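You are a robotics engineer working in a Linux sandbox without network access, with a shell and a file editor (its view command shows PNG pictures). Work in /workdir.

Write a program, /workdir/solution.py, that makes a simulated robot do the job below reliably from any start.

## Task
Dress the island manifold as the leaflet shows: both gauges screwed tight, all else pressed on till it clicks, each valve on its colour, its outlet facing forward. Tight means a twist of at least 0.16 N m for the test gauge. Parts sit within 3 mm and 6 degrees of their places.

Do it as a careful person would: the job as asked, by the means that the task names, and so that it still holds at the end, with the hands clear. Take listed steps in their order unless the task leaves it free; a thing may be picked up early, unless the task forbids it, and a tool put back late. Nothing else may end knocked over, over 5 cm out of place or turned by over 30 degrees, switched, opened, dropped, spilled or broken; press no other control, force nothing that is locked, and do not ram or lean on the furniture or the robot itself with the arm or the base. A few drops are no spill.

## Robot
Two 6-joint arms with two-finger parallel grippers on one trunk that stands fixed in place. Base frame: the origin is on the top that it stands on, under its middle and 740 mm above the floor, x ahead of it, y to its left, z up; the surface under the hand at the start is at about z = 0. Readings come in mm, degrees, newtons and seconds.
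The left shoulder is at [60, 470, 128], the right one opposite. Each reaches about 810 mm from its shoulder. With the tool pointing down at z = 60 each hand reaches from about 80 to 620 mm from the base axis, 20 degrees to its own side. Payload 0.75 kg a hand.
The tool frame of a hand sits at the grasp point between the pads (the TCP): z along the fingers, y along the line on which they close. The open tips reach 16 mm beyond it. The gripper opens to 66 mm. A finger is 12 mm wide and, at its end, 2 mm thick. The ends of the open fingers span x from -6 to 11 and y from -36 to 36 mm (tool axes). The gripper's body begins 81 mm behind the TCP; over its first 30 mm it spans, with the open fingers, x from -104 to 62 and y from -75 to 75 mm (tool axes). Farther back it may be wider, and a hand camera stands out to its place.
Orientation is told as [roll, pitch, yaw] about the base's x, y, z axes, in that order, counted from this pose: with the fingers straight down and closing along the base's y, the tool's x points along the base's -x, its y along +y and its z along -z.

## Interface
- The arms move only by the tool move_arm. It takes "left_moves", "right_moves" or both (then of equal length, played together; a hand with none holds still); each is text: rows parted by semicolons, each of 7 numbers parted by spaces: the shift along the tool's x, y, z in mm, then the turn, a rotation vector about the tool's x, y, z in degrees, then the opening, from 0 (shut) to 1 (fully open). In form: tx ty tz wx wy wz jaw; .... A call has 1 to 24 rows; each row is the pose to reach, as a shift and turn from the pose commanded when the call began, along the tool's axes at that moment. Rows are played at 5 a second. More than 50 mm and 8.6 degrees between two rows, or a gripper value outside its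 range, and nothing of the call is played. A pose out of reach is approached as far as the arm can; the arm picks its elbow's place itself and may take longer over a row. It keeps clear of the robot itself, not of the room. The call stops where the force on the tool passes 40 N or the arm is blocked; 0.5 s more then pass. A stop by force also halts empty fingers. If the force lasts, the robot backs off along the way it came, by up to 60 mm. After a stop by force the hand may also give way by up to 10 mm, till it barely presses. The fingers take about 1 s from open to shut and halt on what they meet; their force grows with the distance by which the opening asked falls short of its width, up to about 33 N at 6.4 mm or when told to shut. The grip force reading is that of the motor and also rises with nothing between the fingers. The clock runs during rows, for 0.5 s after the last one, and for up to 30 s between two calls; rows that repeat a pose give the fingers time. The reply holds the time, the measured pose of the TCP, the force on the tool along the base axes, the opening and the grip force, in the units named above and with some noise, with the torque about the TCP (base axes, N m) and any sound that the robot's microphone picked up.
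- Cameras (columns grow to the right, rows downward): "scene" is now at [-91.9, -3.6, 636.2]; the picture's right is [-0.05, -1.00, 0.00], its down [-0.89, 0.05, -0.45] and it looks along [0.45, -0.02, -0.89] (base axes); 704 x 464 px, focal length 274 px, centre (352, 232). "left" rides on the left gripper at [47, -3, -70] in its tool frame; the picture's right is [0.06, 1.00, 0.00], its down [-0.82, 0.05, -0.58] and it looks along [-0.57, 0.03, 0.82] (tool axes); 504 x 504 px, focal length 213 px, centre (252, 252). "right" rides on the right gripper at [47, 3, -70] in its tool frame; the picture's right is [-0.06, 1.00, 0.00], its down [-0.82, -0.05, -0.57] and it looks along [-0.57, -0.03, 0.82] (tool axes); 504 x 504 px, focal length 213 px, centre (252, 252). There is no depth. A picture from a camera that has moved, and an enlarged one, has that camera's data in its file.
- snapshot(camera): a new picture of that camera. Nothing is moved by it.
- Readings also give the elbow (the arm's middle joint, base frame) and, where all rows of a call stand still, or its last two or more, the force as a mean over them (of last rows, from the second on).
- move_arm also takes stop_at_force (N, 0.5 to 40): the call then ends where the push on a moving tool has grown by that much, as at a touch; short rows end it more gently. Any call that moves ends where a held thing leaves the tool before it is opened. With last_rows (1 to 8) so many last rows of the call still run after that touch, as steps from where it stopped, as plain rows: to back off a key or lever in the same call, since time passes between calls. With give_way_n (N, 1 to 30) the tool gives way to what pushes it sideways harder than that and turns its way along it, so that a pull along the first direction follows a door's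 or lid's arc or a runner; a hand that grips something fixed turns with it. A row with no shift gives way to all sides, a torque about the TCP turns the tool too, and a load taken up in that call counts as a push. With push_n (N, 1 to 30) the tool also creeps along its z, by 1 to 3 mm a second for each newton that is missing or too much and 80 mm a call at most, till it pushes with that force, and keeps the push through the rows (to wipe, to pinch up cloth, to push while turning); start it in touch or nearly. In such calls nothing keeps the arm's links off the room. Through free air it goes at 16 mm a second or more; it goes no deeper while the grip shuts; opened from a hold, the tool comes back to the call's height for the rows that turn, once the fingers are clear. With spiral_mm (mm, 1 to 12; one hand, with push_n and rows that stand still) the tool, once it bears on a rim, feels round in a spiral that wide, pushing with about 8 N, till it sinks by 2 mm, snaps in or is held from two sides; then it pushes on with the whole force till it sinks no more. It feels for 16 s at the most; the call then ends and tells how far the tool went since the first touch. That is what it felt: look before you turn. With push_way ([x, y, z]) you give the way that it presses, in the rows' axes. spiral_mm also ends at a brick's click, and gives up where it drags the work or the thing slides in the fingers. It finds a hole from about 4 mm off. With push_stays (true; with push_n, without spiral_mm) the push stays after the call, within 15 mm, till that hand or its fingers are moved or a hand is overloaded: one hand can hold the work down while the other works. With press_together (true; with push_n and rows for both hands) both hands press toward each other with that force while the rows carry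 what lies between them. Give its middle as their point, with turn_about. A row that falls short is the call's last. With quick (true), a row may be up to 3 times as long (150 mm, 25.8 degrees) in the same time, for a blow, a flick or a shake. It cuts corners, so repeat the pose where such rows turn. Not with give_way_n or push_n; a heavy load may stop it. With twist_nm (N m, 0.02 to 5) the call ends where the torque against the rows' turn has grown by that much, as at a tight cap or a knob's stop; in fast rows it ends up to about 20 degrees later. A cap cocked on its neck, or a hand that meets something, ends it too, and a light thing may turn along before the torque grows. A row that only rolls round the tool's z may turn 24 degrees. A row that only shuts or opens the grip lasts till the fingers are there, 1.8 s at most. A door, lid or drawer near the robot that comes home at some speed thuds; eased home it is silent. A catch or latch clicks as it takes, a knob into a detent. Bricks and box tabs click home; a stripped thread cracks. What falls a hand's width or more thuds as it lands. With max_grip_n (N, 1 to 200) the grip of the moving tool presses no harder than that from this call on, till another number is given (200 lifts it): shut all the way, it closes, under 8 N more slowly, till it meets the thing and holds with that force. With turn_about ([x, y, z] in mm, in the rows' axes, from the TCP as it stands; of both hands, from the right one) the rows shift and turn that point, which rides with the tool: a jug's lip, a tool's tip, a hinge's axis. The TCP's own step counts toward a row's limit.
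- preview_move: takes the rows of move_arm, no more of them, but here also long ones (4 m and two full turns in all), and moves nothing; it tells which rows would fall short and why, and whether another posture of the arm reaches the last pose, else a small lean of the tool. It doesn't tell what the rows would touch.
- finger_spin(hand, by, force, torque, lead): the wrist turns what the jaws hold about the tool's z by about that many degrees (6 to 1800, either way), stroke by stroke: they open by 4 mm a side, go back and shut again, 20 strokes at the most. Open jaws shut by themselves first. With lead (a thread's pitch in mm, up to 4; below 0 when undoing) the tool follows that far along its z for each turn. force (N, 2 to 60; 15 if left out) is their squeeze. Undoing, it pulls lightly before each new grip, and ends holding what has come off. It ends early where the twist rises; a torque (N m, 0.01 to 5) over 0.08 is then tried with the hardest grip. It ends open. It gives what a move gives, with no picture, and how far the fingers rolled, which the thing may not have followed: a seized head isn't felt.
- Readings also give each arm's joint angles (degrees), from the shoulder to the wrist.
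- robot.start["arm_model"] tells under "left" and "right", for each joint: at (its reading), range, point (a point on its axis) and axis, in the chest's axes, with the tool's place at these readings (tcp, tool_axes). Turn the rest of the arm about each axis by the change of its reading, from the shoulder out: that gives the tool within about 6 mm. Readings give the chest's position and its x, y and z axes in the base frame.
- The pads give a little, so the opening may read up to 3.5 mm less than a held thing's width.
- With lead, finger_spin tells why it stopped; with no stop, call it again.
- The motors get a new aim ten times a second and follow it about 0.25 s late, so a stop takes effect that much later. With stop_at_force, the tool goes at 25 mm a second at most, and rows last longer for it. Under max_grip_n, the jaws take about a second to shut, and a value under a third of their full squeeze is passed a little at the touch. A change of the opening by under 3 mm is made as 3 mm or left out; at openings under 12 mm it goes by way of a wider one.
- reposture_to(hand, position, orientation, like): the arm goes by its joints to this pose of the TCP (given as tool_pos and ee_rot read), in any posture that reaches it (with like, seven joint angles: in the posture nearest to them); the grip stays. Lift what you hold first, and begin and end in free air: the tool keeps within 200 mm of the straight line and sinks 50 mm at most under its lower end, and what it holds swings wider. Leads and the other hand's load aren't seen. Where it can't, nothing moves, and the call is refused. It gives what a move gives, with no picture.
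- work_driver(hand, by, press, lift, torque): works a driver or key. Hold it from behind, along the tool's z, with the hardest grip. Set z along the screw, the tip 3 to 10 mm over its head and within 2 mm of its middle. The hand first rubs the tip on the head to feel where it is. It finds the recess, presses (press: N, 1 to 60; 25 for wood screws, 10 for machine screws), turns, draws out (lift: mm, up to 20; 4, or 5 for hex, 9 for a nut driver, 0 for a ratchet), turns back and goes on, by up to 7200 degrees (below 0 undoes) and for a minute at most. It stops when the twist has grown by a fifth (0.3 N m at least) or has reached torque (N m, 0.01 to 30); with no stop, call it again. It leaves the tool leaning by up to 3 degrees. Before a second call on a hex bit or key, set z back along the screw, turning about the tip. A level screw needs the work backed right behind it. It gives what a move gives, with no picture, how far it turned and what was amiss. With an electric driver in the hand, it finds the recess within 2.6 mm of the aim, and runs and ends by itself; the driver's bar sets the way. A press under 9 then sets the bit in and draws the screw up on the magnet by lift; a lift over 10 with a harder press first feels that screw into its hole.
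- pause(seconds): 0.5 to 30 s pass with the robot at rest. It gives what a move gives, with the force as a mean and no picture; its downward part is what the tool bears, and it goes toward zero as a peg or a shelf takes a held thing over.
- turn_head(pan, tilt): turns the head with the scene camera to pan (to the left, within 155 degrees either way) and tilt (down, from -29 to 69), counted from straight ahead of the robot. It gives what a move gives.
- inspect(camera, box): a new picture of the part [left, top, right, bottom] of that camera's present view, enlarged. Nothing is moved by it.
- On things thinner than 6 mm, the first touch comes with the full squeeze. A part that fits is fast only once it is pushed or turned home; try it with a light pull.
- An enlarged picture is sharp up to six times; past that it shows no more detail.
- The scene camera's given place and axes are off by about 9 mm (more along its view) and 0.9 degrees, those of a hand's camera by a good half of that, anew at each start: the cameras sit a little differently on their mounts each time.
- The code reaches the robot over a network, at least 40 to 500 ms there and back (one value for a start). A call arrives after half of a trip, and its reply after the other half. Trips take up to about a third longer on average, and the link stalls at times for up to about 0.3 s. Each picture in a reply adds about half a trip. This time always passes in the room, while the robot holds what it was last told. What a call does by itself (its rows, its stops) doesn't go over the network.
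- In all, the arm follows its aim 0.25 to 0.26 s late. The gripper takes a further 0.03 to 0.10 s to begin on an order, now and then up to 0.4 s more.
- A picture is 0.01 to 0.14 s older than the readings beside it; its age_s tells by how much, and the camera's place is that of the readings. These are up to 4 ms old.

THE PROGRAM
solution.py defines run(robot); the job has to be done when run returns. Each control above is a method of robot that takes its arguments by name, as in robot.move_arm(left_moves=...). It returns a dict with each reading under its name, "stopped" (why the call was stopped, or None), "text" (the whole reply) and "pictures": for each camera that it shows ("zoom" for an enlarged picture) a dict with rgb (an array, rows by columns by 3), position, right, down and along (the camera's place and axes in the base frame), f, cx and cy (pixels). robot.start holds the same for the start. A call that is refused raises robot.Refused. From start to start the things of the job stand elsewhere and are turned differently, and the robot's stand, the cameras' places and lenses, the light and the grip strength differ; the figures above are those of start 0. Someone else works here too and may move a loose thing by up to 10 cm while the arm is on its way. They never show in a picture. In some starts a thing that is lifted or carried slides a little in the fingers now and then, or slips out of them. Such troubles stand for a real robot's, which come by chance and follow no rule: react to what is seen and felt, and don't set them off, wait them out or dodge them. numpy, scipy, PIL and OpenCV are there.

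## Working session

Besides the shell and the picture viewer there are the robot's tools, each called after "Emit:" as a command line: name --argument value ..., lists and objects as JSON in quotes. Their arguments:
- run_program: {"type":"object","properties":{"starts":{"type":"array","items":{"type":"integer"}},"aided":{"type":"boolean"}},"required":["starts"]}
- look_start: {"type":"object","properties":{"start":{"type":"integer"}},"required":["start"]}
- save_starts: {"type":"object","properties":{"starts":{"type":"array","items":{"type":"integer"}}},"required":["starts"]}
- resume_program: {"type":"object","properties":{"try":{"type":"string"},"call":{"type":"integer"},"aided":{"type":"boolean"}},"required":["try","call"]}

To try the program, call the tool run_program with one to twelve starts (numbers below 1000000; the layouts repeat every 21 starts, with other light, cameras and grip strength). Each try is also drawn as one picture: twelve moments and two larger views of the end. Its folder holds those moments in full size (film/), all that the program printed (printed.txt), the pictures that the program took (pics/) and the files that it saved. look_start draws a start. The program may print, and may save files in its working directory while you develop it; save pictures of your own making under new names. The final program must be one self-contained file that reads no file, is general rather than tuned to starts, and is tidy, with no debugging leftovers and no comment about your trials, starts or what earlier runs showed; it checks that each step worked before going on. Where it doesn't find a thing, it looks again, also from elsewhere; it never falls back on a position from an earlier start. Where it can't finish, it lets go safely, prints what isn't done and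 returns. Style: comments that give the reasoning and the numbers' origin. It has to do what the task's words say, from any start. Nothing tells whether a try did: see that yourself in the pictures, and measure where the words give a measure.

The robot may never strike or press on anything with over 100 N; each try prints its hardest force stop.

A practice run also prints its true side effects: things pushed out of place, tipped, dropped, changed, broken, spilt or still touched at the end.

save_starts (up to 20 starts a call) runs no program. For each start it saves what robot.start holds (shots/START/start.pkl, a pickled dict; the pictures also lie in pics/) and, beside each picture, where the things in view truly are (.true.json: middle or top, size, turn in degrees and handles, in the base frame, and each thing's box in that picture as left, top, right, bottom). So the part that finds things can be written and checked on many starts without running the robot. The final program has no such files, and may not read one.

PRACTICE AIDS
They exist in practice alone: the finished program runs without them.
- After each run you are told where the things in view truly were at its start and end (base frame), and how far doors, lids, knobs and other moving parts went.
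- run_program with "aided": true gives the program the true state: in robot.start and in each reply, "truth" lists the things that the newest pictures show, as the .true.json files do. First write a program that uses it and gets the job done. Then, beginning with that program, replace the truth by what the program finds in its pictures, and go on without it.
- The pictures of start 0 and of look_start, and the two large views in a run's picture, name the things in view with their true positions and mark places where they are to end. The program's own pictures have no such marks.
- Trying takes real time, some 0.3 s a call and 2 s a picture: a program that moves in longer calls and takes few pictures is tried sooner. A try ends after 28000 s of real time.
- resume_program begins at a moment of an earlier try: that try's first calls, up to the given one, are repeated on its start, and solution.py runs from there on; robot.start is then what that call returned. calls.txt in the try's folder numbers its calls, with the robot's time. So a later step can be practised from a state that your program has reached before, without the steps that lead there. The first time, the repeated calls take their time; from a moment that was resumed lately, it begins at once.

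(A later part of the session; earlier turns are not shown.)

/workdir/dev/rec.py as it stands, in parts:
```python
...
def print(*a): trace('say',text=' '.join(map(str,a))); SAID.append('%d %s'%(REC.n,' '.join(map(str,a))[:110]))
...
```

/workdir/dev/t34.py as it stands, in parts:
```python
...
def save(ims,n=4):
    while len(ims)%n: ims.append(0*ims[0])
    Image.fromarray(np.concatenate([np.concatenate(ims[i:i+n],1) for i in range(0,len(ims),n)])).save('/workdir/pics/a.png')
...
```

```bash
cd /workdir; wc -l src/*; cat src/m_job.py
```

```text
    97 src/a_geom.py
   136 src/b_shape.py
    42 src/b_solid.py
    29 src/c_colours.py
   159 src/c_things.py
   224 src/d_see.py
   128 src/e_body.py
   183 src/f_arm.py
   224 src/g_world.py
   143 src/h_measure.py
   317 src/i_find.py
   287 src/j_plan.py
   167 src/k_handle.py
   259 src/l_fit.py
   201 src/m_job.py
  2596 total
# --------------------------------------------------------------------------------------------------
# The job.
# --------------------------------------------------------------------------------------------------

# At most, for one seat in one round: moves, troubles and searches for its part; and in all, returns to a part that is on it.
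MOVES, TROUBLES, SEARCHES, MENDS = 30, 7, 3, 4
ROUNDS = 3                      # at most, for each step


def last_seat(kind):
    return [seat for seat in SEATS if seat.kind is kind][-1]


def done(world, seat):
    part = world.on_seat(seat)
    return part is not None and part.home and not part.jolted and abs(seated_miss(world, part)[5]) < ASKEW


def under_wheel(world, seat):
    """A valve that bears its wheel is left alone: the fingers can't get at it, and too little of it shows to measure its turn."""
    return any(part.seat and part.seat.on is seat for part in world.parts)


def put_aside(world, part, seat):
    _, _, pose = Planner(world, part, seat).best_put([Pick(0, part.hand, inv(part.grip), part.width)], strict=False)
    if pose is None:
        raise Trouble(f"there is no place to set the {part.kind.name} down")
    set_down(world, part, pose)


def bring_on(world, part, seat):
    """The held part's next stage: its seat, the other hand, or a place where it can be taken better."""
    planner = Planner(world, part, seat)
    cost, spin = planner.fit()
    pick, pose = planner.handover() if cost > 50 else (Pick(), None)
    if cost < min(pick.cost, 80):
        if not fit_part(world, part, seat, spin):
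            put_aside(world, part, seat)                    # a new grip may do better
            raise Trouble(f"the {part.kind.name} doesn't go onto its seat")
    elif pick.cost < 90:
        hand_over(world, part, pick, pose)
    else:
        put_aside(world, part, seat)


def fetch(world, planner, pick, depth=0):
    """Take a part, or first another that is in the way of that."""
    blocker = planner.blocker() if pick.cost > 130 and depth < 2 else None
    if blocker:
        other = Planner(world, blocker, last_seat(blocker.kind))
        fetch(world, other, other.pick_to_move(), depth + 1)
    elif np.isfinite(pick.cost):
        take(world, planner.part, pick)
    else:
        raise Trouble(f"no hand can take the {planner.part.kind.name}")


def visit(world, seat):
    """Bring the nearer hand to look down on a seat, and return its arm."""
    arm = world.arms[int(seat_pose(world, seat)[1, 3] < 0)]
    station = lookout(world, arm, carry(seat_pose(world, seat), 20 * Z), distance=190)
    if station is None:
        raise Trouble(f"no hand gets to look at the seat of the {seat.name}")
    world.travel(arm, station)
    return arm


def search_seat(world, seat):
    """A part that is nowhere on the bench may have stayed on its seat, or slipped onto it."""
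    part = Part(seat.kind, seat_pose(world, seat))
    if sight_seated(world, part, seat, *sight_seat(world, visit(world, seat), seat, world.manifold)):
        world.parts.append(part)


def review(world, part):
    """See once more how a part sits. With the arms out of the way, the head makes out a valve's turn to half a degree.

    From above it misjudges a height by up to 4 mm, so where that is in doubt a hand has a look."""
    for arm in world.arms:
        world.park(arm)
    head, manifold = sight_from_head(world, part.seat)
    if manifold is None or not sight_seated(world, part, part.seat, [head], manifold) or seated_miss(world, part)[2] > 5:
        check_seated(world, part, visit(world, part.seat), world.manifold)


def start_on(world, seat):
    """With empty hands: take a part for the seat, or first one that would be walled in by then."""
    for part in world.loose:
        planner = Planner(world, part, last_seat(part.kind))
        if part.kind is not seat.kind and part.rescues:
            if planner.walled_in() and np.isfinite((pick := planner.pick_to_move()).cost):
                part.rescues -= 1
                return fetch(world, planner, pick)
            part.rescues = 0
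    planners = [Planner(world, part, seat) for part in world.loose if part.kind is seat.kind]
    pick, planner = min(((planner.pick(), planner) for planner in planners), key=lambda found: found[0].cost)
    return fetch(world, planner, pick)


def next_move(world, seat):
    held, seated = next((part for part in world.parts if part.hand), None), world.on_seat(seat)
    if held and held.kind is seat.kind and not seated:
        bring_on(world, held, seat)
    elif held:
        put_aside(world, held, last_seat(held.kind))
    elif seated:
        seated.mended += 1
        (turn_seated if seated.kind is GAUGE or (seated.home and not seated.jolted) else press_on_top)(world, seated)
    elif world.lost or not any(part.kind is seat.kind for part in world.loose):
        look_again(world)
        if seat.kind in missing(world):
            world.phantoms = []                             # the next search may believe what this one would not
            search_seat(world, seat)
        if not world.on_seat(seat) and not any(part.kind is seat.kind for part in world.loose):
            raise Trouble(f"no {seat.kind.name} is in sight")
    else:
        start_on(world, seat)


def recover(world):
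    """After a mishap: see what the hands still hold, and get them clear of things."""
    reply = world.robot.pause(seconds=1)
    for arm in world.arms:
        if arm.stopped:
            world.jolt(arm)
        arm.note(reply)
        if (load := world.load(arm)) and not still_held(load):
            world.lose(load)
        with contextlib.suppress(Trouble, world.robot.Refused):
            world.back_off(arm)


def attempt(world, name, step, *arguments):
    """Run a step, and recover if it fails. A ValueError or IndexError comes of a fit or a plan that has no solution."""
    try:
        step(world, *arguments)
        return True
    except (Trouble, world.robot.Refused, ValueError, IndexError) as trouble:
        print(f"{name}: {trouble}")
        trace("trouble", where=traceback.format_exc())
        recover(world)
        return False


def fill(world, seat):
    troubles = searches = 0
    for _ in range(MOVES):
        seated = world.on_seat(seat)
        searches += not seated and not any(part.kind is seat.kind and not part.seat for part in world.parts)
        given_up = troubles >= TROUBLES or searches > SEARCHES or (seated and seated.mended >= MENDS)
        if given_up or done(world, seat) or under_wheel(world, seat):
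            break
        troubles += not attempt(world, seat.name, next_move, seat)


def prepare(world):
    for arm in world.arms:
        world.park(arm)
    for arm in world.arms:
        world.look(arm)                                     # from here the bench fills its picture, and sets its colours
    survey(world, calibrate(world))


def clear_away(world, arm):
    if load := world.load(arm):
        put_aside(world, load, last_seat(load.kind))
    world.park(arm)


def work_through(world, seats):
    for seat in seats:
        if seat.on and world.on_seat(seat.on):              # the last chance to mend the valve
            fill(world, seat.on)
        if not seat.on or world.on_seat(seat.on):
            fill(world, seat)
    for seat in seats:
        if world.on_seat(seat) and not under_wheel(world, seat):
            attempt(world, seat.name, review, world.on_seat(seat))


def dress(world):
    """Step by step, then all once more. What isn't right is tried again before the next step makes it harder to get at."""
    for seats in STEPS + [SEATS]:
        for _ in range(ROUNDS):
            work_through(world, seats)
            if all(done(world, seat) for seat in seats):
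                break


def wind_up(world):
    for arm in world.arms:
        any(attempt(world, f"parking the {arm.name} arm", clear_away, arm) for _ in range(3))
    undone = [seat.name for seat in SEATS if not done(world, seat)]
    print("Not done: " + ", ".join(undone) if undone else "The manifold is dressed.")


def run(robot):
    world = World(robot)
    if any(attempt(world, "measuring", prepare) for _ in range(3)):
        dress(world)
    wind_up(world)
```

```bash
cd /workdir; cat > dev/capsheet.py <<'EOF'
import sys,glob,json,re,os
import numpy as np
from PIL import Image, ImageDraw
run=sys.argv[1]
tiles=[]
for d in sorted(glob.glob(f'/workdir/runs/{run}_start*')):
    fs=sorted(glob.glob(d+'/pics/*_zoom.png'),key=lambda f:int(os.path.basename(f).split('_')[0]))
    # last zoom pictures: the review of every seat; cap is the 5th..7th
    print(d,len(fs),[os.path.basename(f) for f in fs[-3:]])
EOF
python3 dev/capsheet.py 038; cat runs/038_start90/pics/$(ls runs/038_start90/pics | grep zoom.json | sort -n | tail -1); grep -n "def sight_from_head" -A22 src/h_measure.py; grep -n "STEPS\|^SEATS" -A3 src/c_things.py | head -50
```

```text
/workdir/runs/038_start88 232 ['1777_zoom.png', '1778_zoom.png', '1779_zoom.png']
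/workdir/runs/038_start89 110 ['1008_zoom.png', '1009_zoom.png', '1010_zoom.png']
/workdir/runs/038_start90 110 ['1101_zoom.png', '1102_zoom.png', '1103_zoom.png']
/workdir/runs/038_start91 110 ['1064_zoom.png', '1065_zoom.png', '1066_zoom.png']
/workdir/runs/038_start92 114 ['1059_zoom.png', '1060_zoom.png', '1061_zoom.png']
/workdir/runs/038_start93 107 ['1032_zoom.png', '1033_zoom.png', '1034_zoom.png']
/workdir/runs/038_start94 107 ['992_zoom.png', '993_zoom.png', '994_zoom.png']
/workdir/runs/038_start95 108 ['1024_zoom.png', '1025_zoom.png', '1026_zoom.png']
/workdir/runs/038_start96 113 ['1152_zoom.png', '1153_zoom.png', '1154_zoom.png']
/workdir/runs/038_start97 104 ['993_zoom.png', '994_zoom.png', '995_zoom.png']
/workdir/runs/038_start98 109 ['1062_zoom.png', '1063_zoom.png', '1064_zoom.png']
/workdir/runs/038_start99 106 ['1091_zoom.png', '1092_zoom.png', '1093_zoom.png']
{"position": [-80.5, -10.1, 648.0], "right": [-0.1262, -0.992, 0.0], "down": [-0.8066, 0.1026, -0.5822], "along": [0.5775, -0.0735, -0.8131], "f": 1495.3, "cx": 154.1, "cy": 245.6, "age_s": 0.106}152:STEPS = [[Seat(GAUGE, BACK, NIPPLE_Y, 66, NIPPLE_TOP), Seat(GAUGE, FRONT, NIPPLE_Y, 66, NIPPLE_TOP)],
153-         [Seat(RED_PIPE, BACK, ELBOW_Y, 66, ELBOW_TOP), Seat(BLUE_PIPE, FRONT, ELBOW_Y, 66, ELBOW_TOP)],
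154-         [Seat(CAP, BACK, STUB_Y[3], 66, STUB_TOP), *(Seat(ARRESTER, x, STUB_Y[0], 66, STUB_TOP) for x in (BACK, FRONT))],
155-         VALVE_SEATS,
--
158:SEATS = [seat for step in STEPS for seat in step]
159-KINDS = list(dict.fromkeys(seat.kind for seat in SEATS))
```

```bash
cd /workdir; cat > dev/capsheet.py <<'EOF'
import sys,glob,json,re,os
import numpy as np
from PIL import Image, ImageDraw
run=sys.argv[1]
tiles=[]
for d in sorted(glob.glob(f'/workdir/runs/{run}_start*')):
    fs=sorted(glob.glob(d+'/pics/*_zoom.png'),key=lambda f:int(os.path.basename(f).split('_')[0]))
    # the final review: 7 seats (gauges, pipes, cap, arresters) + 5 wheels; cap is the 5th of these 12
    f=fs[-8]
    im=Image.open(f).convert('RGB'); im.thumbnail((400,400))
    ImageDraw.Draw(im).text((4,4),d.split('_')[-1]+' '+os.path.basename(f),fill=(255,255,0))
    tiles.append(im)
W=max(t.size[0] for t in tiles);H=max(t.size[1] for t in tiles)
S=Image.new('RGB',(4*W,((len(tiles)+3)//4)*H))
for i,t in enumerate(tiles): S.paste(t,((i%4)*W,(i//4)*H))
S.save('/tmp/caps.png'); print(S.size)
EOF
python3 dev/capsheet.py 038
```

```text
(1600, 792)
```

View /tmp/caps.png

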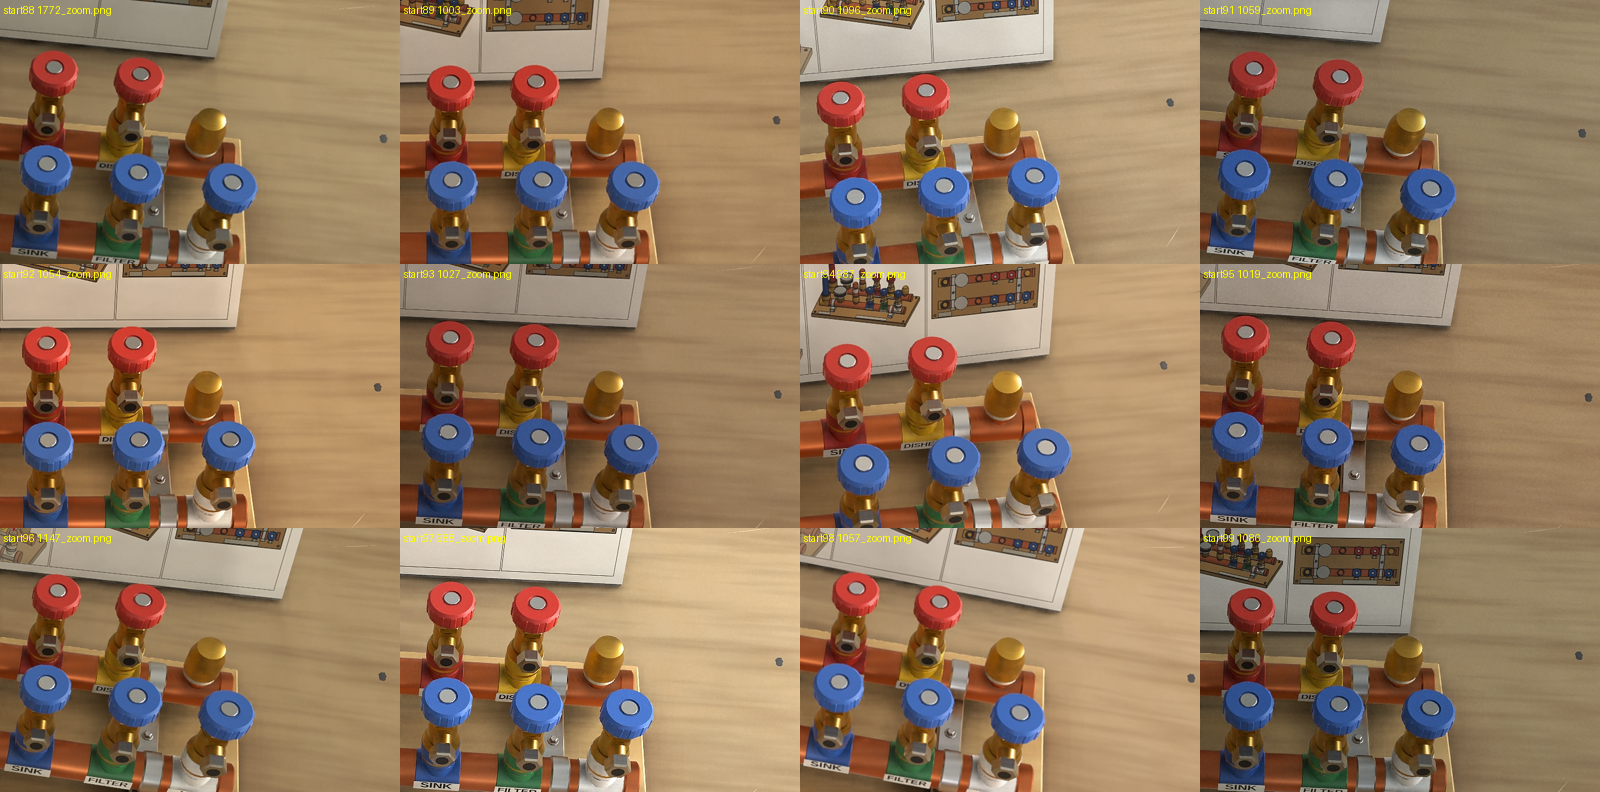

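```bash
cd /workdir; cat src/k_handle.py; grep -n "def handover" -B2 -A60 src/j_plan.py
```

```text
# --------------------------------------------------------------------------------------------------
# Handling a part: taking it, handing it over and setting it down.
# --------------------------------------------------------------------------------------------------


def locate(world, part, view):
    """Update a loose part's pose from a close view; False if it is gone. Parts near it that are gone are noted as lost too."""
    view.uncover()
    view.cover(view.screens)
    view.cover(world.things(), -12)                         # a part must not hide itself
    for other in world.loose:
        if other is not part and view.per_mm(other.place) > 0.9 and view.holds(view.project(other.place), 40):
            speaks, shows, _ = support(other.kind, other.pose, view, 15, 3)
            trace("other", kind=other.kind.name, ev=speaks / max(shows, 1), shows=shows, place=other.place)
            if shows > 400 and speaks < 0:
                world.lose(other)
    speaks, shows, pose = support(part.kind, part.pose, view, 14, 2)
    fit = fit_any_rest(part.kind, pose, [view], world.things(part), (4, 2, 1.2))
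    trace("locate", kind=part.kind.name, ev=speaks / max(shows, 1), shows=shows, share=fit.share, count=fit.count, pose=fit.pose, before=part.pose)
    # An empty place speaks against the part. At a flat angle, glare may leave little that speaks for it.
    if fit.share > (0.35 if speaks > 0 else 0.55) and fit.count > 20:
        part.pose = fit.pose
    elif speaks > 0.3 * shows:                              # seen end on it shows few edges, so its colours have to do
        part.pose = pose
    else:
        world.phantoms.append((part.kind, part.place))
        world.lose(part)
    return part in world.parts


def fit_held(world, part, tool, views):
    """The pose of a part in the fingers of tool. It may have slid between the pads, or swung about their line."""
    def fit_from(pose):
        return fit_kind(part.kind, pose, views, world.things(part), tool @ PAD, (3, 1, 4, 3, 7, 4), (4, 2, 1.2, 1))

    expected = tool @ part.grip
    fit = fit_from(expected)
    if fit.share < 0.6:
        x, z, swing, spin = grid(span(9, 3), span(12, 4), span(30, 7.5), span(24 * bool(part.kind.outlet), 12)).T
        slips = tool @ PAD @ shift(x, 0, z) @ rot_y(swing) @ inv(tool @ PAD) @ expected @ rot_z(spin)
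        votes = -0.002 * (np.abs(x) + np.abs(z) + np.abs(swing) / 3 + np.abs(spin) / 3)
        for view in views:
            view.uncover()
            view.cover(view.screens)
            points, materials, _ = skin(part.kind.shape, carry(inv(expected), view.eye), 24)
            votes = votes + evidence(view, carry(slips, points), materials)[0].mean(1)
        fit = max(fit, fit_from(slips[votes.argmax()]), key=lambda found: found.count)
    trace("held", kind=part.kind.name, share=fit.share, count=fit.count, grip=inv(tool) @ fit.pose, before=part.grip, tool=tool)
    return fit


def still_held(part):
    """The pads give by up to 3.5 mm, and a hexagon may turn from its corners to its flats."""
    return part.hand.gap > part.width - 8


def measure_grip(world, part, views):
    """views[0] is the holding hand's. False if the part can't be made out."""
    if not still_held(part):
        raise Trouble(f"the {part.kind.name} is not in the fingers")
    fit = fit_held(world, part, views[0].tool, views)
    if fit.share > 0.3:
        part.grip = inv(views[0].tool) @ fit.pose
    return fit.share > 0.3


def shut_on(part, pick, pose):
    """Shut the fingers on a part that is at pose. They centre it between them."""
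    arm = pick.arm
    arm.set_jaw(0, max_grip_n=200)
    if not pick.width - 8 < arm.gap < pick.width + 3:
        arm.set_jaw(pick.gap)
        return False
    grip = inv(arm.tool) @ pose
    part.hand, part.width = arm, pick.width
    part.grip = shift(y=-carry(grip, Z * (pick.hold @ PAD)[2, 3])[1]) @ grip
    return True


def withdraw(arm, distance):
    arm.slide(arm.tool @ shift(z=-distance))


def let_go(part, pose):
    """Open the fingers and leave the part at pose."""
    arm, back = part.hand, stand_off(part.kind, inv(part.grip))
    arm.set_jaw(part.width + 2 * LEAVE_PLAY + 1)
    part.hand, part.pose = None, pose
    withdraw(arm, back)


def reach_for(world, part, pick):
    """Put the open fingers round a loose part. False if the pick has to be planned anew."""
    arm, back, planned = pick.arm, stand_off(part.kind, pick.hold), part.pose @ pick.hold
    world.failed.append((arm, planned))                     # till it has worked
    arm.jaw = min(pick.gap / FULL_GAP, 1)
    world.travel(arm, arm.joints_at(planned @ shift(z=-back)))
    if not locate(world, part, world.look(arm)):
        return False
    tool = part.pose @ pick.hold
    miss = to_step(inv(planned) @ tool)
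    if (norm(miss[:3]) > 20 or norm(miss[3:]) > 15 or world.lost
            or np.isinf(rate(world, arm, tool[None], pick.gap, back, world.solids(part), False)[0])):
        world.failed.pop()                                  # not this pick's fault: things lie otherwise than was thought
        return False
    arm.settle(tool @ shift(z=14 - back), tool[:3, 2], 1)
    arrived = arm.advance(tool, 8) and (inv(tool) @ arm.tool)[2, 3] > -3.5
    trace("reached", miss=to_step(inv(tool) @ arm.tool), force=arm.force)
    # Someone may have moved it in the meantime, so look once more.
    if arrived and locate(world, part, world.look(arm)) and not world.lost:
        miss = to_step(inv(part.pose @ pick.hold) @ arm.tool)
        if abs(miss[0]) < 4 and abs(miss[1]) < 8:
            return True
    withdraw(arm, back)
    return False


def take(world, part, pick):
    if not reach_for(world, part, pick):
        return
    arm = pick.arm
    if not shut_on(part, pick, part.pose):
        withdraw(arm, stand_off(part.kind, pick.hold))
        raise Trouble(f"the fingers missed the {part.kind.name}")
    world.failed.pop()
    arm.slide(shift(z=LIFT) @ arm.tool)
    measure_grip(world, part, [world.look(arm)])


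def hand_over(world, part, pick, pose):
    giver, taker, back = part.hand, pick.arm, stand_off(part.kind, pick.hold)
    world.travel(giver, giver.joints_at(pose @ inv(part.grip)))
    measure_grip(world, part, [world.look(giver)])
    taker.jaw = pick.gap / FULL_GAP
    world.travel(taker, taker.joints_at(giver.tool @ part.grip @ pick.hold @ shift(z=-back - 10)))
    # The two arms disagree by a few mm, so the taker goes by its own sight of the part.
    seen = giver.tool @ part.grip
    for _ in range(3):
        fit = fit_kind(part.kind, seen, [world.look(taker)], [], seen @ part.kind.middle, (3, 3, 3, 2, 2, 3), (6, 3, 1.5, 1))
        trace("over", kind=part.kind.name, share=fit.share, count=fit.count, miss=to_step(inv(seen) @ fit.pose))
        if fit.share < 0.3:
            raise Trouble(f"the {taker.name} hand doesn't see the {part.kind.name} in the other")
        seen, tool = fit.pose, fit.pose @ pick.hold
        miss = (inv(tool @ shift(z=12 - back)) @ taker.tool)[:3, 3]
        if norm(miss[:2]) < 1.2 and abs(miss[2]) < 2.5:
            break
        taker.settle(tool @ shift(z=12 - back), tool[:3, 2], 0.8)
    width, way_out = part.width, stand_off(part.kind, inv(part.grip))
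    if not (taker.advance(tool, 8) and shut_on(part, pick, seen)):
        withdraw(taker, back)
        raise Trouble(f"the {taker.name} hand missed the {part.kind.name}")
    giver.set_jaw(width + 2 * TAKE_PLAY)
    withdraw(giver, way_out + 10)
    world.park(giver)
    measure_grip(world, part, [world.look(taker)])


def set_down(world, part, pose):
    arm = part.hand
    world.travel(arm, arm.joints_at(shift(z=30) @ pose @ inv(part.grip)))
    measure_grip(world, part, [world.look(arm)])
    tool = pose @ inv(part.grip)
    arm.settle(shift(z=12) @ tool, -Z, 1.5)
    arm.advance(shift(z=-2) @ tool, 4)                      # a little too far, so that it surely rests when the fingers open
    if not still_held(part):
        raise Trouble(f"the {part.kind.name} is not in the fingers")
    let_go(part, rested(part.kind, arm.tool @ part.grip))
262-        return cost.min(), spins[cost.argmin()]
263-
264:    def handover(self):
265-        """The other hand's pick, and the part's pose in the air for it."""
266-        world, part, grasps = self.world, self.part, self.grasps
267-        giver, taker = part.hand, world.other(part.hand)
268-        cost = self.fit_cost[taker] + grasps.beside(inv(part.grip), part.width)
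269-        # In front of the manifold, and rather low, where a part that slips doesn't fall far.
270-        x, y, z, heading, slope, spin = grid((150, 230), (-70, 0, 70), (130, 200, 270),
271-                                             range(0, 360, 30), (0, 30, 60, 90), range(0, 360, 30)).T
272-        poses = shift(x, y, z) @ rot_z(heading) @ rot_y(slope) @ rot_z(spin) @ inv(part.kind.middle)
273-        way = shift(z=[0, -60])
274-        gives = giver.joints_at((poses @ inv(part.grip))[:, None] @ way)
275-        reached = joint_room(gives).min(1) > 5
276-        poses, gives, effort = poses[reached], gives[reached], 150 / joint_room(gives[reached]).min(1) + z[reached] / 40
277-        found = []
278-        for index in (index for index in np.argsort(cost)[:10] if np.isfinite(cost[index])):
279-            takes = taker.joints_at((poses @ grasps.holds[index])[:, None] @ way)
280-            reach = joint_room(takes).min(1)
281-            found += [(cost[index] + effort[i] + 150 / reach[i], index, i, takes[i]) for i in np.flatnonzero(reach > 5)]
282-        for _, index, i, takes in sorted(found, key=lambda choice: choice[0]):
283-            if all(world.room(arm, joints, self.solids, FULL_GAP).min() > TRAVEL_ROOM + 4
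284-                   for arm, joints in ((giver, gives[i]), (taker, takes))):
285-                width = grasps.width[index]
286-                return Pick(cost[index] + EXTRA_STEP, taker, grasps.holds[index], width, width + 2 * TAKE_PLAY), poses[i]
287-        return Pick(), None
```

```bash
cd /workdir; cat src/h_measure.py; cat dev/ana.py; cat dev/rec.py
```

```text
# --------------------------------------------------------------------------------------------------
# Measuring the manifold, and by it the errors of the arms and the cameras.
# --------------------------------------------------------------------------------------------------


def search_bench(view, points, materials, signs, around, reach, turn, step):
    """The pose within reach mm and turn degrees of around at which the points have their materials (sign -1: have not)."""
    shifts = grid(span(reach, step), span(reach, step), [0])[:, None]
    best = []
    for yaw in span(turn, step / 3):
        votes = np.sum(signs * evidence(view, carry(around @ rot_z(yaw), points) + shifts, materials)[0], 1)
        best.append((votes.max(), shift(*shifts[votes.argmax(), 0]) @ around @ rot_z(yaw)))
    return max(best, key=lambda found: found[0])[1]


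def search_turn(view, pose, turn):
    """The manifold's rough pose in the view of a camera that may be turned by up to so many degrees."""
    points, materials, _ = skin(MANIFOLD, carry(inv(pose), view.eye), 70)
    turns = view.pose @ from_step(grid([0], [0], [0], *[span(turn, 1.75)] * 3)) @ inv(view.pose)
    return turns[evidence(view, carry(turns @ pose, points), materials)[0].sum(1).argmax()] @ pose


def fit_manifold(world, view, pose, reaches, sigma=(15, 15, 15, 5, 5, 5)):
    """The manifold's pose as this view has it."""
    fitted = [(part.kind.shape, inv(world.manifold) @ part.pose) for part in world.parts if part.seat]
    load = [(part.kind.shape, part.hand.tool @ part.grip) for part in world.parts if part.hand]
    return fit_edges([(MANIFOLD, SAME)], pose, [view], placed(fitted, pose) + load, pose @ shift(z=50), sigma, reaches)


def sight_manifold(world):
    """Its rough pose, from the head, whose own place is known to a centimetre only; None if it doesn't show."""
    whole = world.look_scene()
    pose = shift(330)                                       # the middle of where both arms reach
    for reach, turn, step in ((200, 30, 10), (12, 4, 3)):
        points, materials, _ = skin(MANIFOLD, carry(inv(pose), whole.eye), 50)
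        pose = search_bench(whole, points, materials, 1, pose, reach, turn, step)
    close = world.look_scene(carry(pose, (0, 0, 40)), (250, 140))
    fit = fit_edges([(MANIFOLD, SAME)], pose, [close], [], pose, (15, 15, 8, 1, 1, 4), (8, 4, 2, 1.5))
    return fit.pose if fit.share > 0.4 else None


def find_manifold(world):
    """With the head as it stands, or else turned a little: its picture is wide enough to hold the bench all the same."""
    for turn in (None, {"pan": 0, "tilt": 55}, {"pan": 8, "tilt": 62}, {"pan": -8, "tilt": 62}):
        if turn:
            world.robot.turn_head(**turn)
        if (pose := sight_manifold(world)) is not None:
            return pose
    raise Trouble("the manifold is not in sight")


def find_leaflet(world):
    whole = world.look_scene()
    others = [(MANIFOLD, world.manifold)]
    whole.cover(others + whole.screens)
    # White things stand behind it too, so its outline counts: white just inside of its sides and foot, none outside.
    rim = np.r_[grid((-235, -220, -200, -185, 185, 200, 220, 235), range(15, 240, 25)),
                grid(range(-180, 181, 20), (-25, -10, 10, 25))]
    inside = (np.abs(rim[:, 0]) < 210) & (rim[:, 1] > 0)
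    points = carry(LEAFLET_SHEET, np.c_[0 * rim[:, 0], rim])
    pose = search_bench(whole, points, WHITE, np.where(inside, 1, -1), world.manifold @ shift(220), 150, 24, 10)
    return fit_edges([(LEAFLET, SAME)], pose, [whole], others, pose, (20, 20, 0.1, 0.1, 0.1, 8), (20, 10, 6, 4)).pose


def flat(pose):
    return shift(*pose[:2, 3]) @ rot_z(bearing(*pose[:2, 0]))


def looking_at(arm, target, distance, yaw, tilt=0.0, roll=0.0):
    """Tool poses whose camera has target in the middle of its picture; at yaw 0 it looks away from the shoulder."""
    x, y, z = np.moveaxis(np.asarray(target, float), -1, 0)
    outward = bearing(x - arm.shoulder[0, 3], y - arm.shoulder[1, 3])
    return (shift(x, y, z) @ rot_z(outward + yaw) @ rot_y(-tilt) @ rot_x(roll) @ rot_y(180)
            @ shift(*np.moveaxis(-np.multiply.outer(distance, arm.mount[:3, 2]) - arm.mount[:3, 3], -1, 0)))


def stations(world, arm, count):
    """Joint angles from which the hand sees the manifold, spread as widely as can be over all joints."""
    x, y, distance, yaw, tilt, roll = grid((-40, 60), (-20, 60, 140), (230, 290),
                                           range(-150, 151, 30), (-24, -8, 10), (-18, 0, 18)).T
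    target = carry(world.manifold, np.c_[x, y * arm.side, 50 + 0 * x])
    tools = looking_at(arm, target, distance, yaw, tilt, roll)
    joints = arm.joints_at(tools)
    # The arm is not measured yet and may be 25 mm from where it reads.
    joints = joints[(joint_room(joints) > 6) & (tools[:, 2, 3] > 160) & (tools[:, 2, 2] < -0.85)]
    joints = joints[world.room(arm, joints, world.solids(), FULL_GAP) >= 30]
    spread = joints / joints.std(0)
    chosen = [norm(spread - spread.mean(0), axis=1).argmin()]
    while len(chosen) < count:
        chosen.append(norm(spread[:, None] - spread[chosen], axis=2).min(1).argmax())
    return sorted(joints[chosen], key=lambda station: station[5])


def adjust(world, sightings):
    """Solve for the manifold's place, the joints' offsets and the cameras' mounts; returns each sighting's misfit."""
    # What to expect of them, from the robot's description: the manifold, then joints and mount of each arm.
    sigma = np.r_[30, 30, 5, [1.5, 1.5, 1.5, 3, 3, 3, 6, 6, 10, 0.5, 0.5, 0.5] * 2]
    first = world.manifold

    def misfits(values):
        world.manifold = first @ shift(*values[:2]) @ rot_z(values[2])
        for arm, own in zip(world.arms, values[3:].reshape(2, 12)):
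            arm.offsets, arm.mount = own[:6], arm.given_mount @ from_step(own[6:])
        poses = [inv(world.manifold) @ view.arm.tool_at(view.read + view.arm.offsets) @ view.arm.mount @ seen
                 for view, seen in sightings]
        # Flexing that offsets can't express leaves about 0.7 mm and 0.25 degrees.
        return to_step(shift(z=-50) @ np.array(poses) @ shift(z=50)) / (0.7, 0.7, 0.7, 0.25, 0.25, 0.25)

    solved = least_squares(lambda scaled: np.r_[misfits(scaled * sigma).ravel(), scaled], np.zeros(27), loss="soft_l1", f_scale=2)
    return np.sqrt(np.mean(misfits(solved.x * sigma) ** 2, 1))


def register(world, view, seen):
    """Correct a view's pose, given where it has the manifold."""
    fix = world.manifold @ inv(seen)
    view.pose = fix @ view.pose
    view.screens = [(shape, pose if shape is STAND else fix @ pose) for shape, pose in view.screens]


def calibrate(world):
    """Returns the hands' views, which also show what lies close to the manifold."""
    seen = find_manifold(world)
    world.manifold = flat(seen)
    world.leaflet = find_leaflet(world)
    sightings = []
    for arm in world.arms:
        good = 0
        for station in stations(world, arm, 7):
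            world.travel(arm, station)
            view = world.look(arm, learn=True)
            fit = fit_manifold(world, view, search_turn(view, world.manifold, 7), (12, 6, 3, 1.5))
            if fit.share > 0.45 and fit.count > 150:
                sightings.append((view, inv(view.pose) @ fit.pose))
                adjust(world, sightings)
                good += 1
        world.park(arm)
        if good < 4:
            raise Trouble(f"the {arm.name} hand doesn't see the manifold well")
    world.scene_fix = world.manifold @ inv(seen) @ world.scene_fix
    world.leaflet = find_leaflet(world)
    for view, seen in sightings:
        register(world, view, view.pose @ seen)
    return [view for view, _ in sightings]
import sys,pickle,collections,glob,numpy as np
np.set_printoptions(suppress=True,precision=1,linewidth=190)
def A(x): return np.round(np.asarray(x,float),1).tolist()
def load(d):
    d=glob.glob('/workdir/runs/'+d)[0]
    return pickle.load(open(d+'/log.pkl','rb')),pickle.load(open(d+'/trace.pkl','rb'))
def actions(d):
    L,T=load(d); ev=[t for t in T if t['tag'] in('do','say')]
    for a,b in zip(ev,ev[1:]+[T[-1]]):
        pics=sum(len(e['pics']) for e in L[a['n']:b['n']])
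        if a['tag']=='say': print(a['n'],'SAY',a['text'][:150],'| calls',b['n']-a['n'],'pics',pics); continue
        p=[x for x in a['args'] if isinstance(x,dict)]
        print(a['n'],'%4.0f'%a['t'],a['what'],a['kind'],np.round(a['place']).astype(int).tolist(),(p[0]['arm'],round(float(p[0]['cost']))) if p else '','| calls',b['n']-a['n'],'pics',pics,'sim %.0f cpu %.0f'%(b['t']-a['t'],b['cpu']-a['cpu']))
def detail(d,n0,n1,skip=('view','move')):
    L,T=load(d)
    for t in T:
        if n0<=t['n']<=n1 and t['tag'] not in skip:
            o={}
            for k,v in t.items():
                if k in('tag','n','t','cpu','state','args'): continue
                if isinstance(v,np.ndarray): o[k]=A(v[:3,3]) if v.shape==(4,4) else A(v)
                elif isinstance(v,(float,np.floating)): o[k]=round(float(v),2)
                elif isinstance(v,tuple): o[k]=[round(float(x),2) for x in v]
                elif isinstance(v,np.integer): o[k]=int(v)
                else: o[k]=v
            print(t['n'],t['tag'],' '.join(f'{k}={v}' for k,v in o.items()))
if __name__=='__main__':
    if len(sys.argv)==2: actions(sys.argv[1])
    else: detail(sys.argv[1],int(sys.argv[2]),int(sys.argv[3]))


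# ---- dev recorder
import pickle, time, traceback, sys, builtins
LOG=[]; TRACE=[]; SAID=[]
class Rec:
    def __init__(s,r): s.r=r; s.start=r.start; s.Refused=r.Refused; s.n=0; s.t=r.start['time']; s.np=0; s.w=None
    def __getattr__(s,name):
        def f(**k):
            r=getattr(s.r,name)(**k); s.n+=1; s.t=r.get('time',s.t)
            e={a:b for a,b in r.items() if a!='pictures'}
            e['pics']={c:{a:b for a,b in p.items() if a!='rgb'} for c,p in r.get('pictures',{}).items()}
            s.np+=len(e['pics']); fr=sys._getframe(1); st=[]
            while fr: st.append(fr.f_code.co_name); fr=fr.f_back
            e.update(n=s.n,name=name,args=k,tag='',stack=st[:st.index('run') if 'run' in st else 6][::-1]); LOG.append(e); return r
        return f
REC=None
def trace(tag,**k): TRACE.append(dict(tag=tag,n=REC.n,t=REC.t,cpu=time.process_time(),**k))
def print(*a): trace('say',text=' '.join(map(str,a))); SAID.append('%d %s'%(REC.n,' '.join(map(str,a))[:110]))
def state(w):
    nm=lambda a:a.name if a else None
    ph=[(k.name,p) for k,p in w.phantoms]
    return pickle.loads(pickle.dumps(dict(arms={a.name:{k:v for k,v in a.__dict__.items() if k!='robot'} for a in w.arms},
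        world={k:(ph if k=='phantoms' else [(a.name,t) for a,t in v] if k=='failed' else v) for k,v in w.__dict__.items() if k not in('robot','arms','parts','overview')},
        parts=[dict(p.__dict__,kind=p.kind.name,seat=SEATS.index(p.seat) if p.seat else None,hand=nm(p.hand)) for p in w.parts])))
def restore(robot,st):
    w=World.__new__(World); w.robot=robot; w.arms=[]; w.parts=[]
    for n,d in st['arms'].items():
        a=Arm.__new__(Arm); a.__dict__.update(d); a.robot=robot; w.arms.append(a)
        if 'sums' not in d: a.sums=np.eye(6,7); a.sums[3:,6]=-a.bias[:3,3]
    w.__dict__.update(st['world']); A={a.name:a for a in w.arms}; K={k.name:k for k in KINDS}
    w.phantoms=[(K[k],p) for k,p in getattr(w,'phantoms',[])]; w.lost=getattr(w,'lost',[])
    for d in st['parts']:
        p=Part(None,None); p.__dict__.update(d); p.kind=K[d['kind']]; p.seat=None if d['seat'] is None else SEATS[d['seat']]; p.hand=A.get(d['hand'])
        w.parts.append(p)
    w.failed=[(A[a],t) for a,t in getattr(w,'failed',[])]
    return w
_view=World.view
def _v(self,camera,picture,pose,screens):
    v=_view(self,camera,picture,pose,screens); v.n=REC.n; trace('view',camera=camera,pose=pose,state=state(self)); return v
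World.view=_v
_next=next_move
def next_move(world,seat): trace('move',seat=seat.name,state=state(world)); _next(world,seat)
def _wrap(name):
    f=globals()[name]
    def g(world,part,*a):
        trace('do',what=name,kind=part.kind.name,place=part.place,args=[dict(x._asdict(),arm=x.arm.name) if isinstance(x,Pick) else getattr(x,'name',x) for x in a]); return f(world,part,*a)
    globals()[name]=g
for _n in('take','hand_over','set_down','fit_part','press_on_top','turn_seated'): _wrap(_n)
_run=run
RESUME=None
def run(robot):
    global REC
    REC=Rec(robot); t0=time.time()
    try:
        if RESUME:
            import base64,zlib
            w=restore(REC,pickle.loads(zlib.decompress(base64.b64decode(RESUME)))); w.look_scene(); dress(w); wind_up(w)
        else: _run(REC)
    except Exception: print('CRASH'); SAID.append(traceback.format_exc()[-600:])
    finally:
        pickle.dump(LOG,open('log.pkl','wb')); pickle.dump(TRACE,open('trace.pkl','wb'))
        pickle.dump({k:(v if k!='pictures' else {c:{a:b for a,b in p.items() if a!='rgb'} for c,p in v.items()}) for k,v in robot.start.items()},open('start.pkl','wb'))
        builtins.print('\n'.join(SAID[-6:])); builtins.print('calls',REC.n,'pics',REC.np,'sim %.0f'%REC.t,'cpu %.0f'%time.process_time(),'real %.0f'%(time.time()-t0))
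```

```bash
cd /workdir; ls runs/038_start90/pics | grep png | sort -n | awk '{printf "%s ", $0}' | cut -c1-6000; echo; awk '{print $1,$2,$4}' runs/038_start90/calls.txt | sed -n '560,700p' | tr '\n' ';' | cut -c1-4000
```

```text
000_left.png 000_right.png 000_scene.png 006_left.png 007_right.png 008_scene.png 009_zoom.png 010_scene.png 012_left.png 015_left.png 017_left.png 020_left.png 022_left.png 025_left.png 027_left.png 033_right.png 036_right.png 038_right.png 041_right.png 043_right.png 046_right.png 049_right.png 052_scene.png 053_zoom.png 054_zoom.png 055_zoom.png 056_zoom.png 057_zoom.png 058_zoom.png 061_right.png 066_right.png 069_right.png 075_right.png 086_left.png 093_left.png 096_left.png 100_left.png 101_zoom.png 105_left.png 107_zoom.png 109_left.png 110_zoom.png 144_left.png 145_zoom.png 150_right.png 154_right.png 157_right.png 161_right.png 170_left.png 175_left.png 178_left.png 181_left.png 182_zoom.png 187_left.png 188_zoom.png 190_left.png 191_zoom.png 219_left.png 220_zoom.png 224_zoom.png 225_zoom.png 227_left.png 232_left.png 235_left.png 239_left.png 240_zoom.png 244_left.png 245_zoom.png 252_left.png 253_zoom.png 264_left.png 265_zoom.png 270_left.png 275_left.png 278_left.png 281_left.png 282_zoom.png 289_left.png 290_zoom.png 297_left.png 298_zoom.png 310_left.png 311_zoom.png 314_zoom.png 315_zoom.png 318_right.png 322_right.png 325_right.png 328_right.png 329_zoom.png 336_right.png 337_zoom.png 340_right.png 341_zoom.png 352_right.png 353_zoom.png 356_right.png 361_right.png 364_right.png 368_right.png 371_left.png 374_left.png 381_left.png 384_left.png 385_zoom.png 389_left.png 390_zoom.png 392_left.png 393_zoom.png 407_left.png 408_zoom.png 412_left.png 416_left.png 419_left.png 424_left.png 426_right.png 429_right.png 436_right.png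 439_right.png 440_zoom.png 443_right.png 444_zoom.png 446_right.png 447_zoom.png 458_right.png 459_zoom.png 462_zoom.png 463_zoom.png 464_zoom.png 466_left.png 470_left.png 474_left.png 477_left.png 479_right.png 482_right.png 485_right.png 493_right.png 497_right.png 498_zoom.png 504_right.png 505_zoom.png 512_right.png 513_zoom.png 524_right.png 525_zoom.png 532_left.png 536_left.png 539_left.png 541_left.png 552_right.png 560_right.png 564_right.png 568_right.png 571_right.png 572_zoom.png 578_right.png 579_zoom.png 583_right.png 584_zoom.png 595_right.png 596_zoom.png 600_right.png 601_zoom.png 611_right.png 612_zoom.png 615_left.png 622_left.png 628_left.png 631_left.png 634_left.png 642_left.png 646_left.png 649_left.png 655_left.png 658_right.png 662_right.png 664_right.png 671_right.png 674_right.png 675_zoom.png 681_right.png 682_zoom.png 687_right.png 688_zoom.png 693_right.png 694_zoom.png 704_right.png 705_zoom.png 709_left.png 718_left.png 723_left.png 726_left.png 732_left.png 734_right.png 738_left.png 740_right.png 743_right.png 745_right.png 749_left.png 751_right.png 754_right.png 759_left.png 762_right.png 766_left.png 768_right.png 772_left.png 774_right.png 778_left.png 780_right.png 784_right.png 786_right.png 793_right.png 797_right.png 798_zoom.png 801_right.png 803_zoom.png 806_right.png 807_zoom.png 817_right.png 818_zoom.png 822_left.png 826_left.png 829_left.png 832_left.png 834_right.png 837_right.png 847_right.png 851_right.png 852_zoom.png 856_right.png 857_zoom.png 860_right.png 861_zoom.png 871_right.png 872_zoom.png 874_zoom.png 875_zoom.png 876_zoom.png 877_zoom.png 878_zoom.png 880_right.png 884_right.png 887_right.png 892_right.png 893_zoom.png 899_right.png 900_zoom.png 903_right.png 904_zoom.png 916_right.png 917_zoom.png 920_right.png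 924_right.png 927_right.png 931_right.png 932_zoom.png 939_right.png 940_zoom.png 945_right.png 946_zoom.png 957_right.png 958_zoom.png 962_right.png 966_right.png 969_right.png 972_right.png 973_zoom.png 979_right.png 980_zoom.png 984_right.png 985_zoom.png 999_right.png 1000_zoom.png 1004_right.png 1008_right.png 1011_right.png 1014_right.png 1015_zoom.png 1018_right.png 1019_zoom.png 1022_right.png 1023_zoom.png 1034_right.png 1035_zoom.png 1039_right.png 1043_right.png 1046_right.png 1049_right.png 1050_zoom.png 1055_right.png 1056_zoom.png 1060_right.png 1061_zoom.png 1063_right.png 1064_zoom.png 1067_right.png 1068_zoom.png 1071_right.png 1072_zoom.png 1083_right.png 1084_zoom.png 1087_zoom.png 1088_zoom.png 1089_zoom.png 1090_zoom.png 1091_zoom.png 1092_zoom.png 1093_zoom.png 1094_zoom.png 1095_zoom.png 1096_zoom.png 1097_zoom.png 1098_zoom.png 1099_zoom.png 1100_zoom.png 1101_zoom.png 1102_zoom.png 1103_zoom.png 

560 1043.0 inspect;561 1051.2 move_arm;562 1055.6 move_arm;563 1055.8 snapshot;564 1058.9 move_arm;565 1061.4 move_arm;566 1063.3 move_arm;567 1064.8 move_arm;568 1067.9 reposture_to;569 1069.1 move_arm;570 1069.3 snapshot;571 1072.4 move_arm;572 1075.0 move_arm;573 1077.5 move_arm;574 1079.3 move_arm;575 1079.5 snapshot;576 1081.5 move_arm;577 1083.2 move_arm;578 1083.5 snapshot;579 1086.9 move_arm;580 1090.4 move_arm;581 1090.7 snapshot;582 1093.5 move_arm;583 1096.1 move_arm;584 1097.9 move_arm;585 1099.3 move_arm;586 1101.1 move_arm;587 1104.8 move_arm;588 1108.2 move_arm;589 1108.5 snapshot;590 1111.5 move_arm;591 1114.1 move_arm;592 1115.8 move_arm;593 1116.1 snapshot;594 1118.2 move_arm;595 1119.9 move_arm;596 1120.2 snapshot;597 1122.3 reposture_to;598 1123.9 move_arm;599 1126.6 move_arm;600 1130.0 move_arm;601 1131.8 move_arm;602 1132.1 snapshot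;603 1135.4 move_arm;604 1135.6 snapshot;605 1138.5 move_arm;606 1141.0 move_arm;607 1143.7 move_arm;608 1144.0 snapshot;609 1146.8 move_arm;610 1147.0 snapshot;611 1149.2 move_arm;612 1150.5 move_arm;613 1152.1 move_arm;614 1154.1 move_arm;615 1157.2 move_arm;616 1159.1 move_arm;617 1159.4 snapshot;618 1162.5 move_arm;619 1165.1 move_arm;620 1165.3 snapshot;621 1166.2 inspect;622 1169.8 move_arm;623 1172.4 move_arm;624 1175.0 move_arm;625 1177.6 move_arm;626 1180.3 move_arm;627 1180.6 snapshot;628 1181.3 inspect;629 1184.8 move_arm;630 1187.7 move_arm;631 1190.3 move_arm;632 1192.8 move_arm;633 1193.1 snapshot;634 1194.1 inspect;635 1197.8 move_arm;636 1199.6 move_arm;637 1201.0 move_arm;638 1201.3 snapshot;639 1202.0 inspect;640 1204.4 move_arm;641 1205.7 move_arm;642 1207.3 move_arm;643 1208.9 move_arm;644 1210.2 move_arm;645 1211.6 move_arm;646 1213.2 move_arm;647 1214.5 move_arm;648 1216.5 move_arm;649 1216.7 snapshot;650 1217.7 inspect;651 1221.4 reposture_to;652 1226.3 move_arm;653 1230.5 move_arm;654 1230.7 snapshot;655 1234.0 move_arm;656 1236.5 move_arm;657 1239.3 move_arm;658 1242.1 move_arm;659 1244.9 move_arm;660 1246.7 move_arm;661 1248.5 move_arm;662 1254.1 move_arm;663 1254.4 snapshot;664 1257.4 move_arm;665 1260.0 move_arm;666 1261.8 move_arm;667 1262.0 snapshot;668 1264.2 move_arm;669 1266.0 move_arm;670 1266.2 snapshot;671 1269.2 reposture_to;672 1271.0 move_arm;673 1274.4 move_arm;674 1277.9 move_arm;675 1279.5 move_arm;676 1279.7 snapshot;677 1283.0 move_arm;678 1283.3 snapshot;679 1285.2 pause;680 1288.6 move_arm;681 1289.8 move_arm;682 1290.1 snapshot;683 1293.4 move_arm;684 1293.7 snapshot;685 1296.5 move_arm;686 1299.1 move_arm;687 1299.3 snapshot;688 1302.1 move_arm;689 1302.4 snapshot;690 1304.4 pause;691 1307.8 move_arm;692 1309.0 move_arm;693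 1309.3 snapshot;694 1312.6 move_arm;695 1312.8 snapshot;696 1315.6 move_arm;697 1318.2 move_arm;698 1318.6 snapshot;699 1320.6 pause;700 1322.2 move_arm;
```

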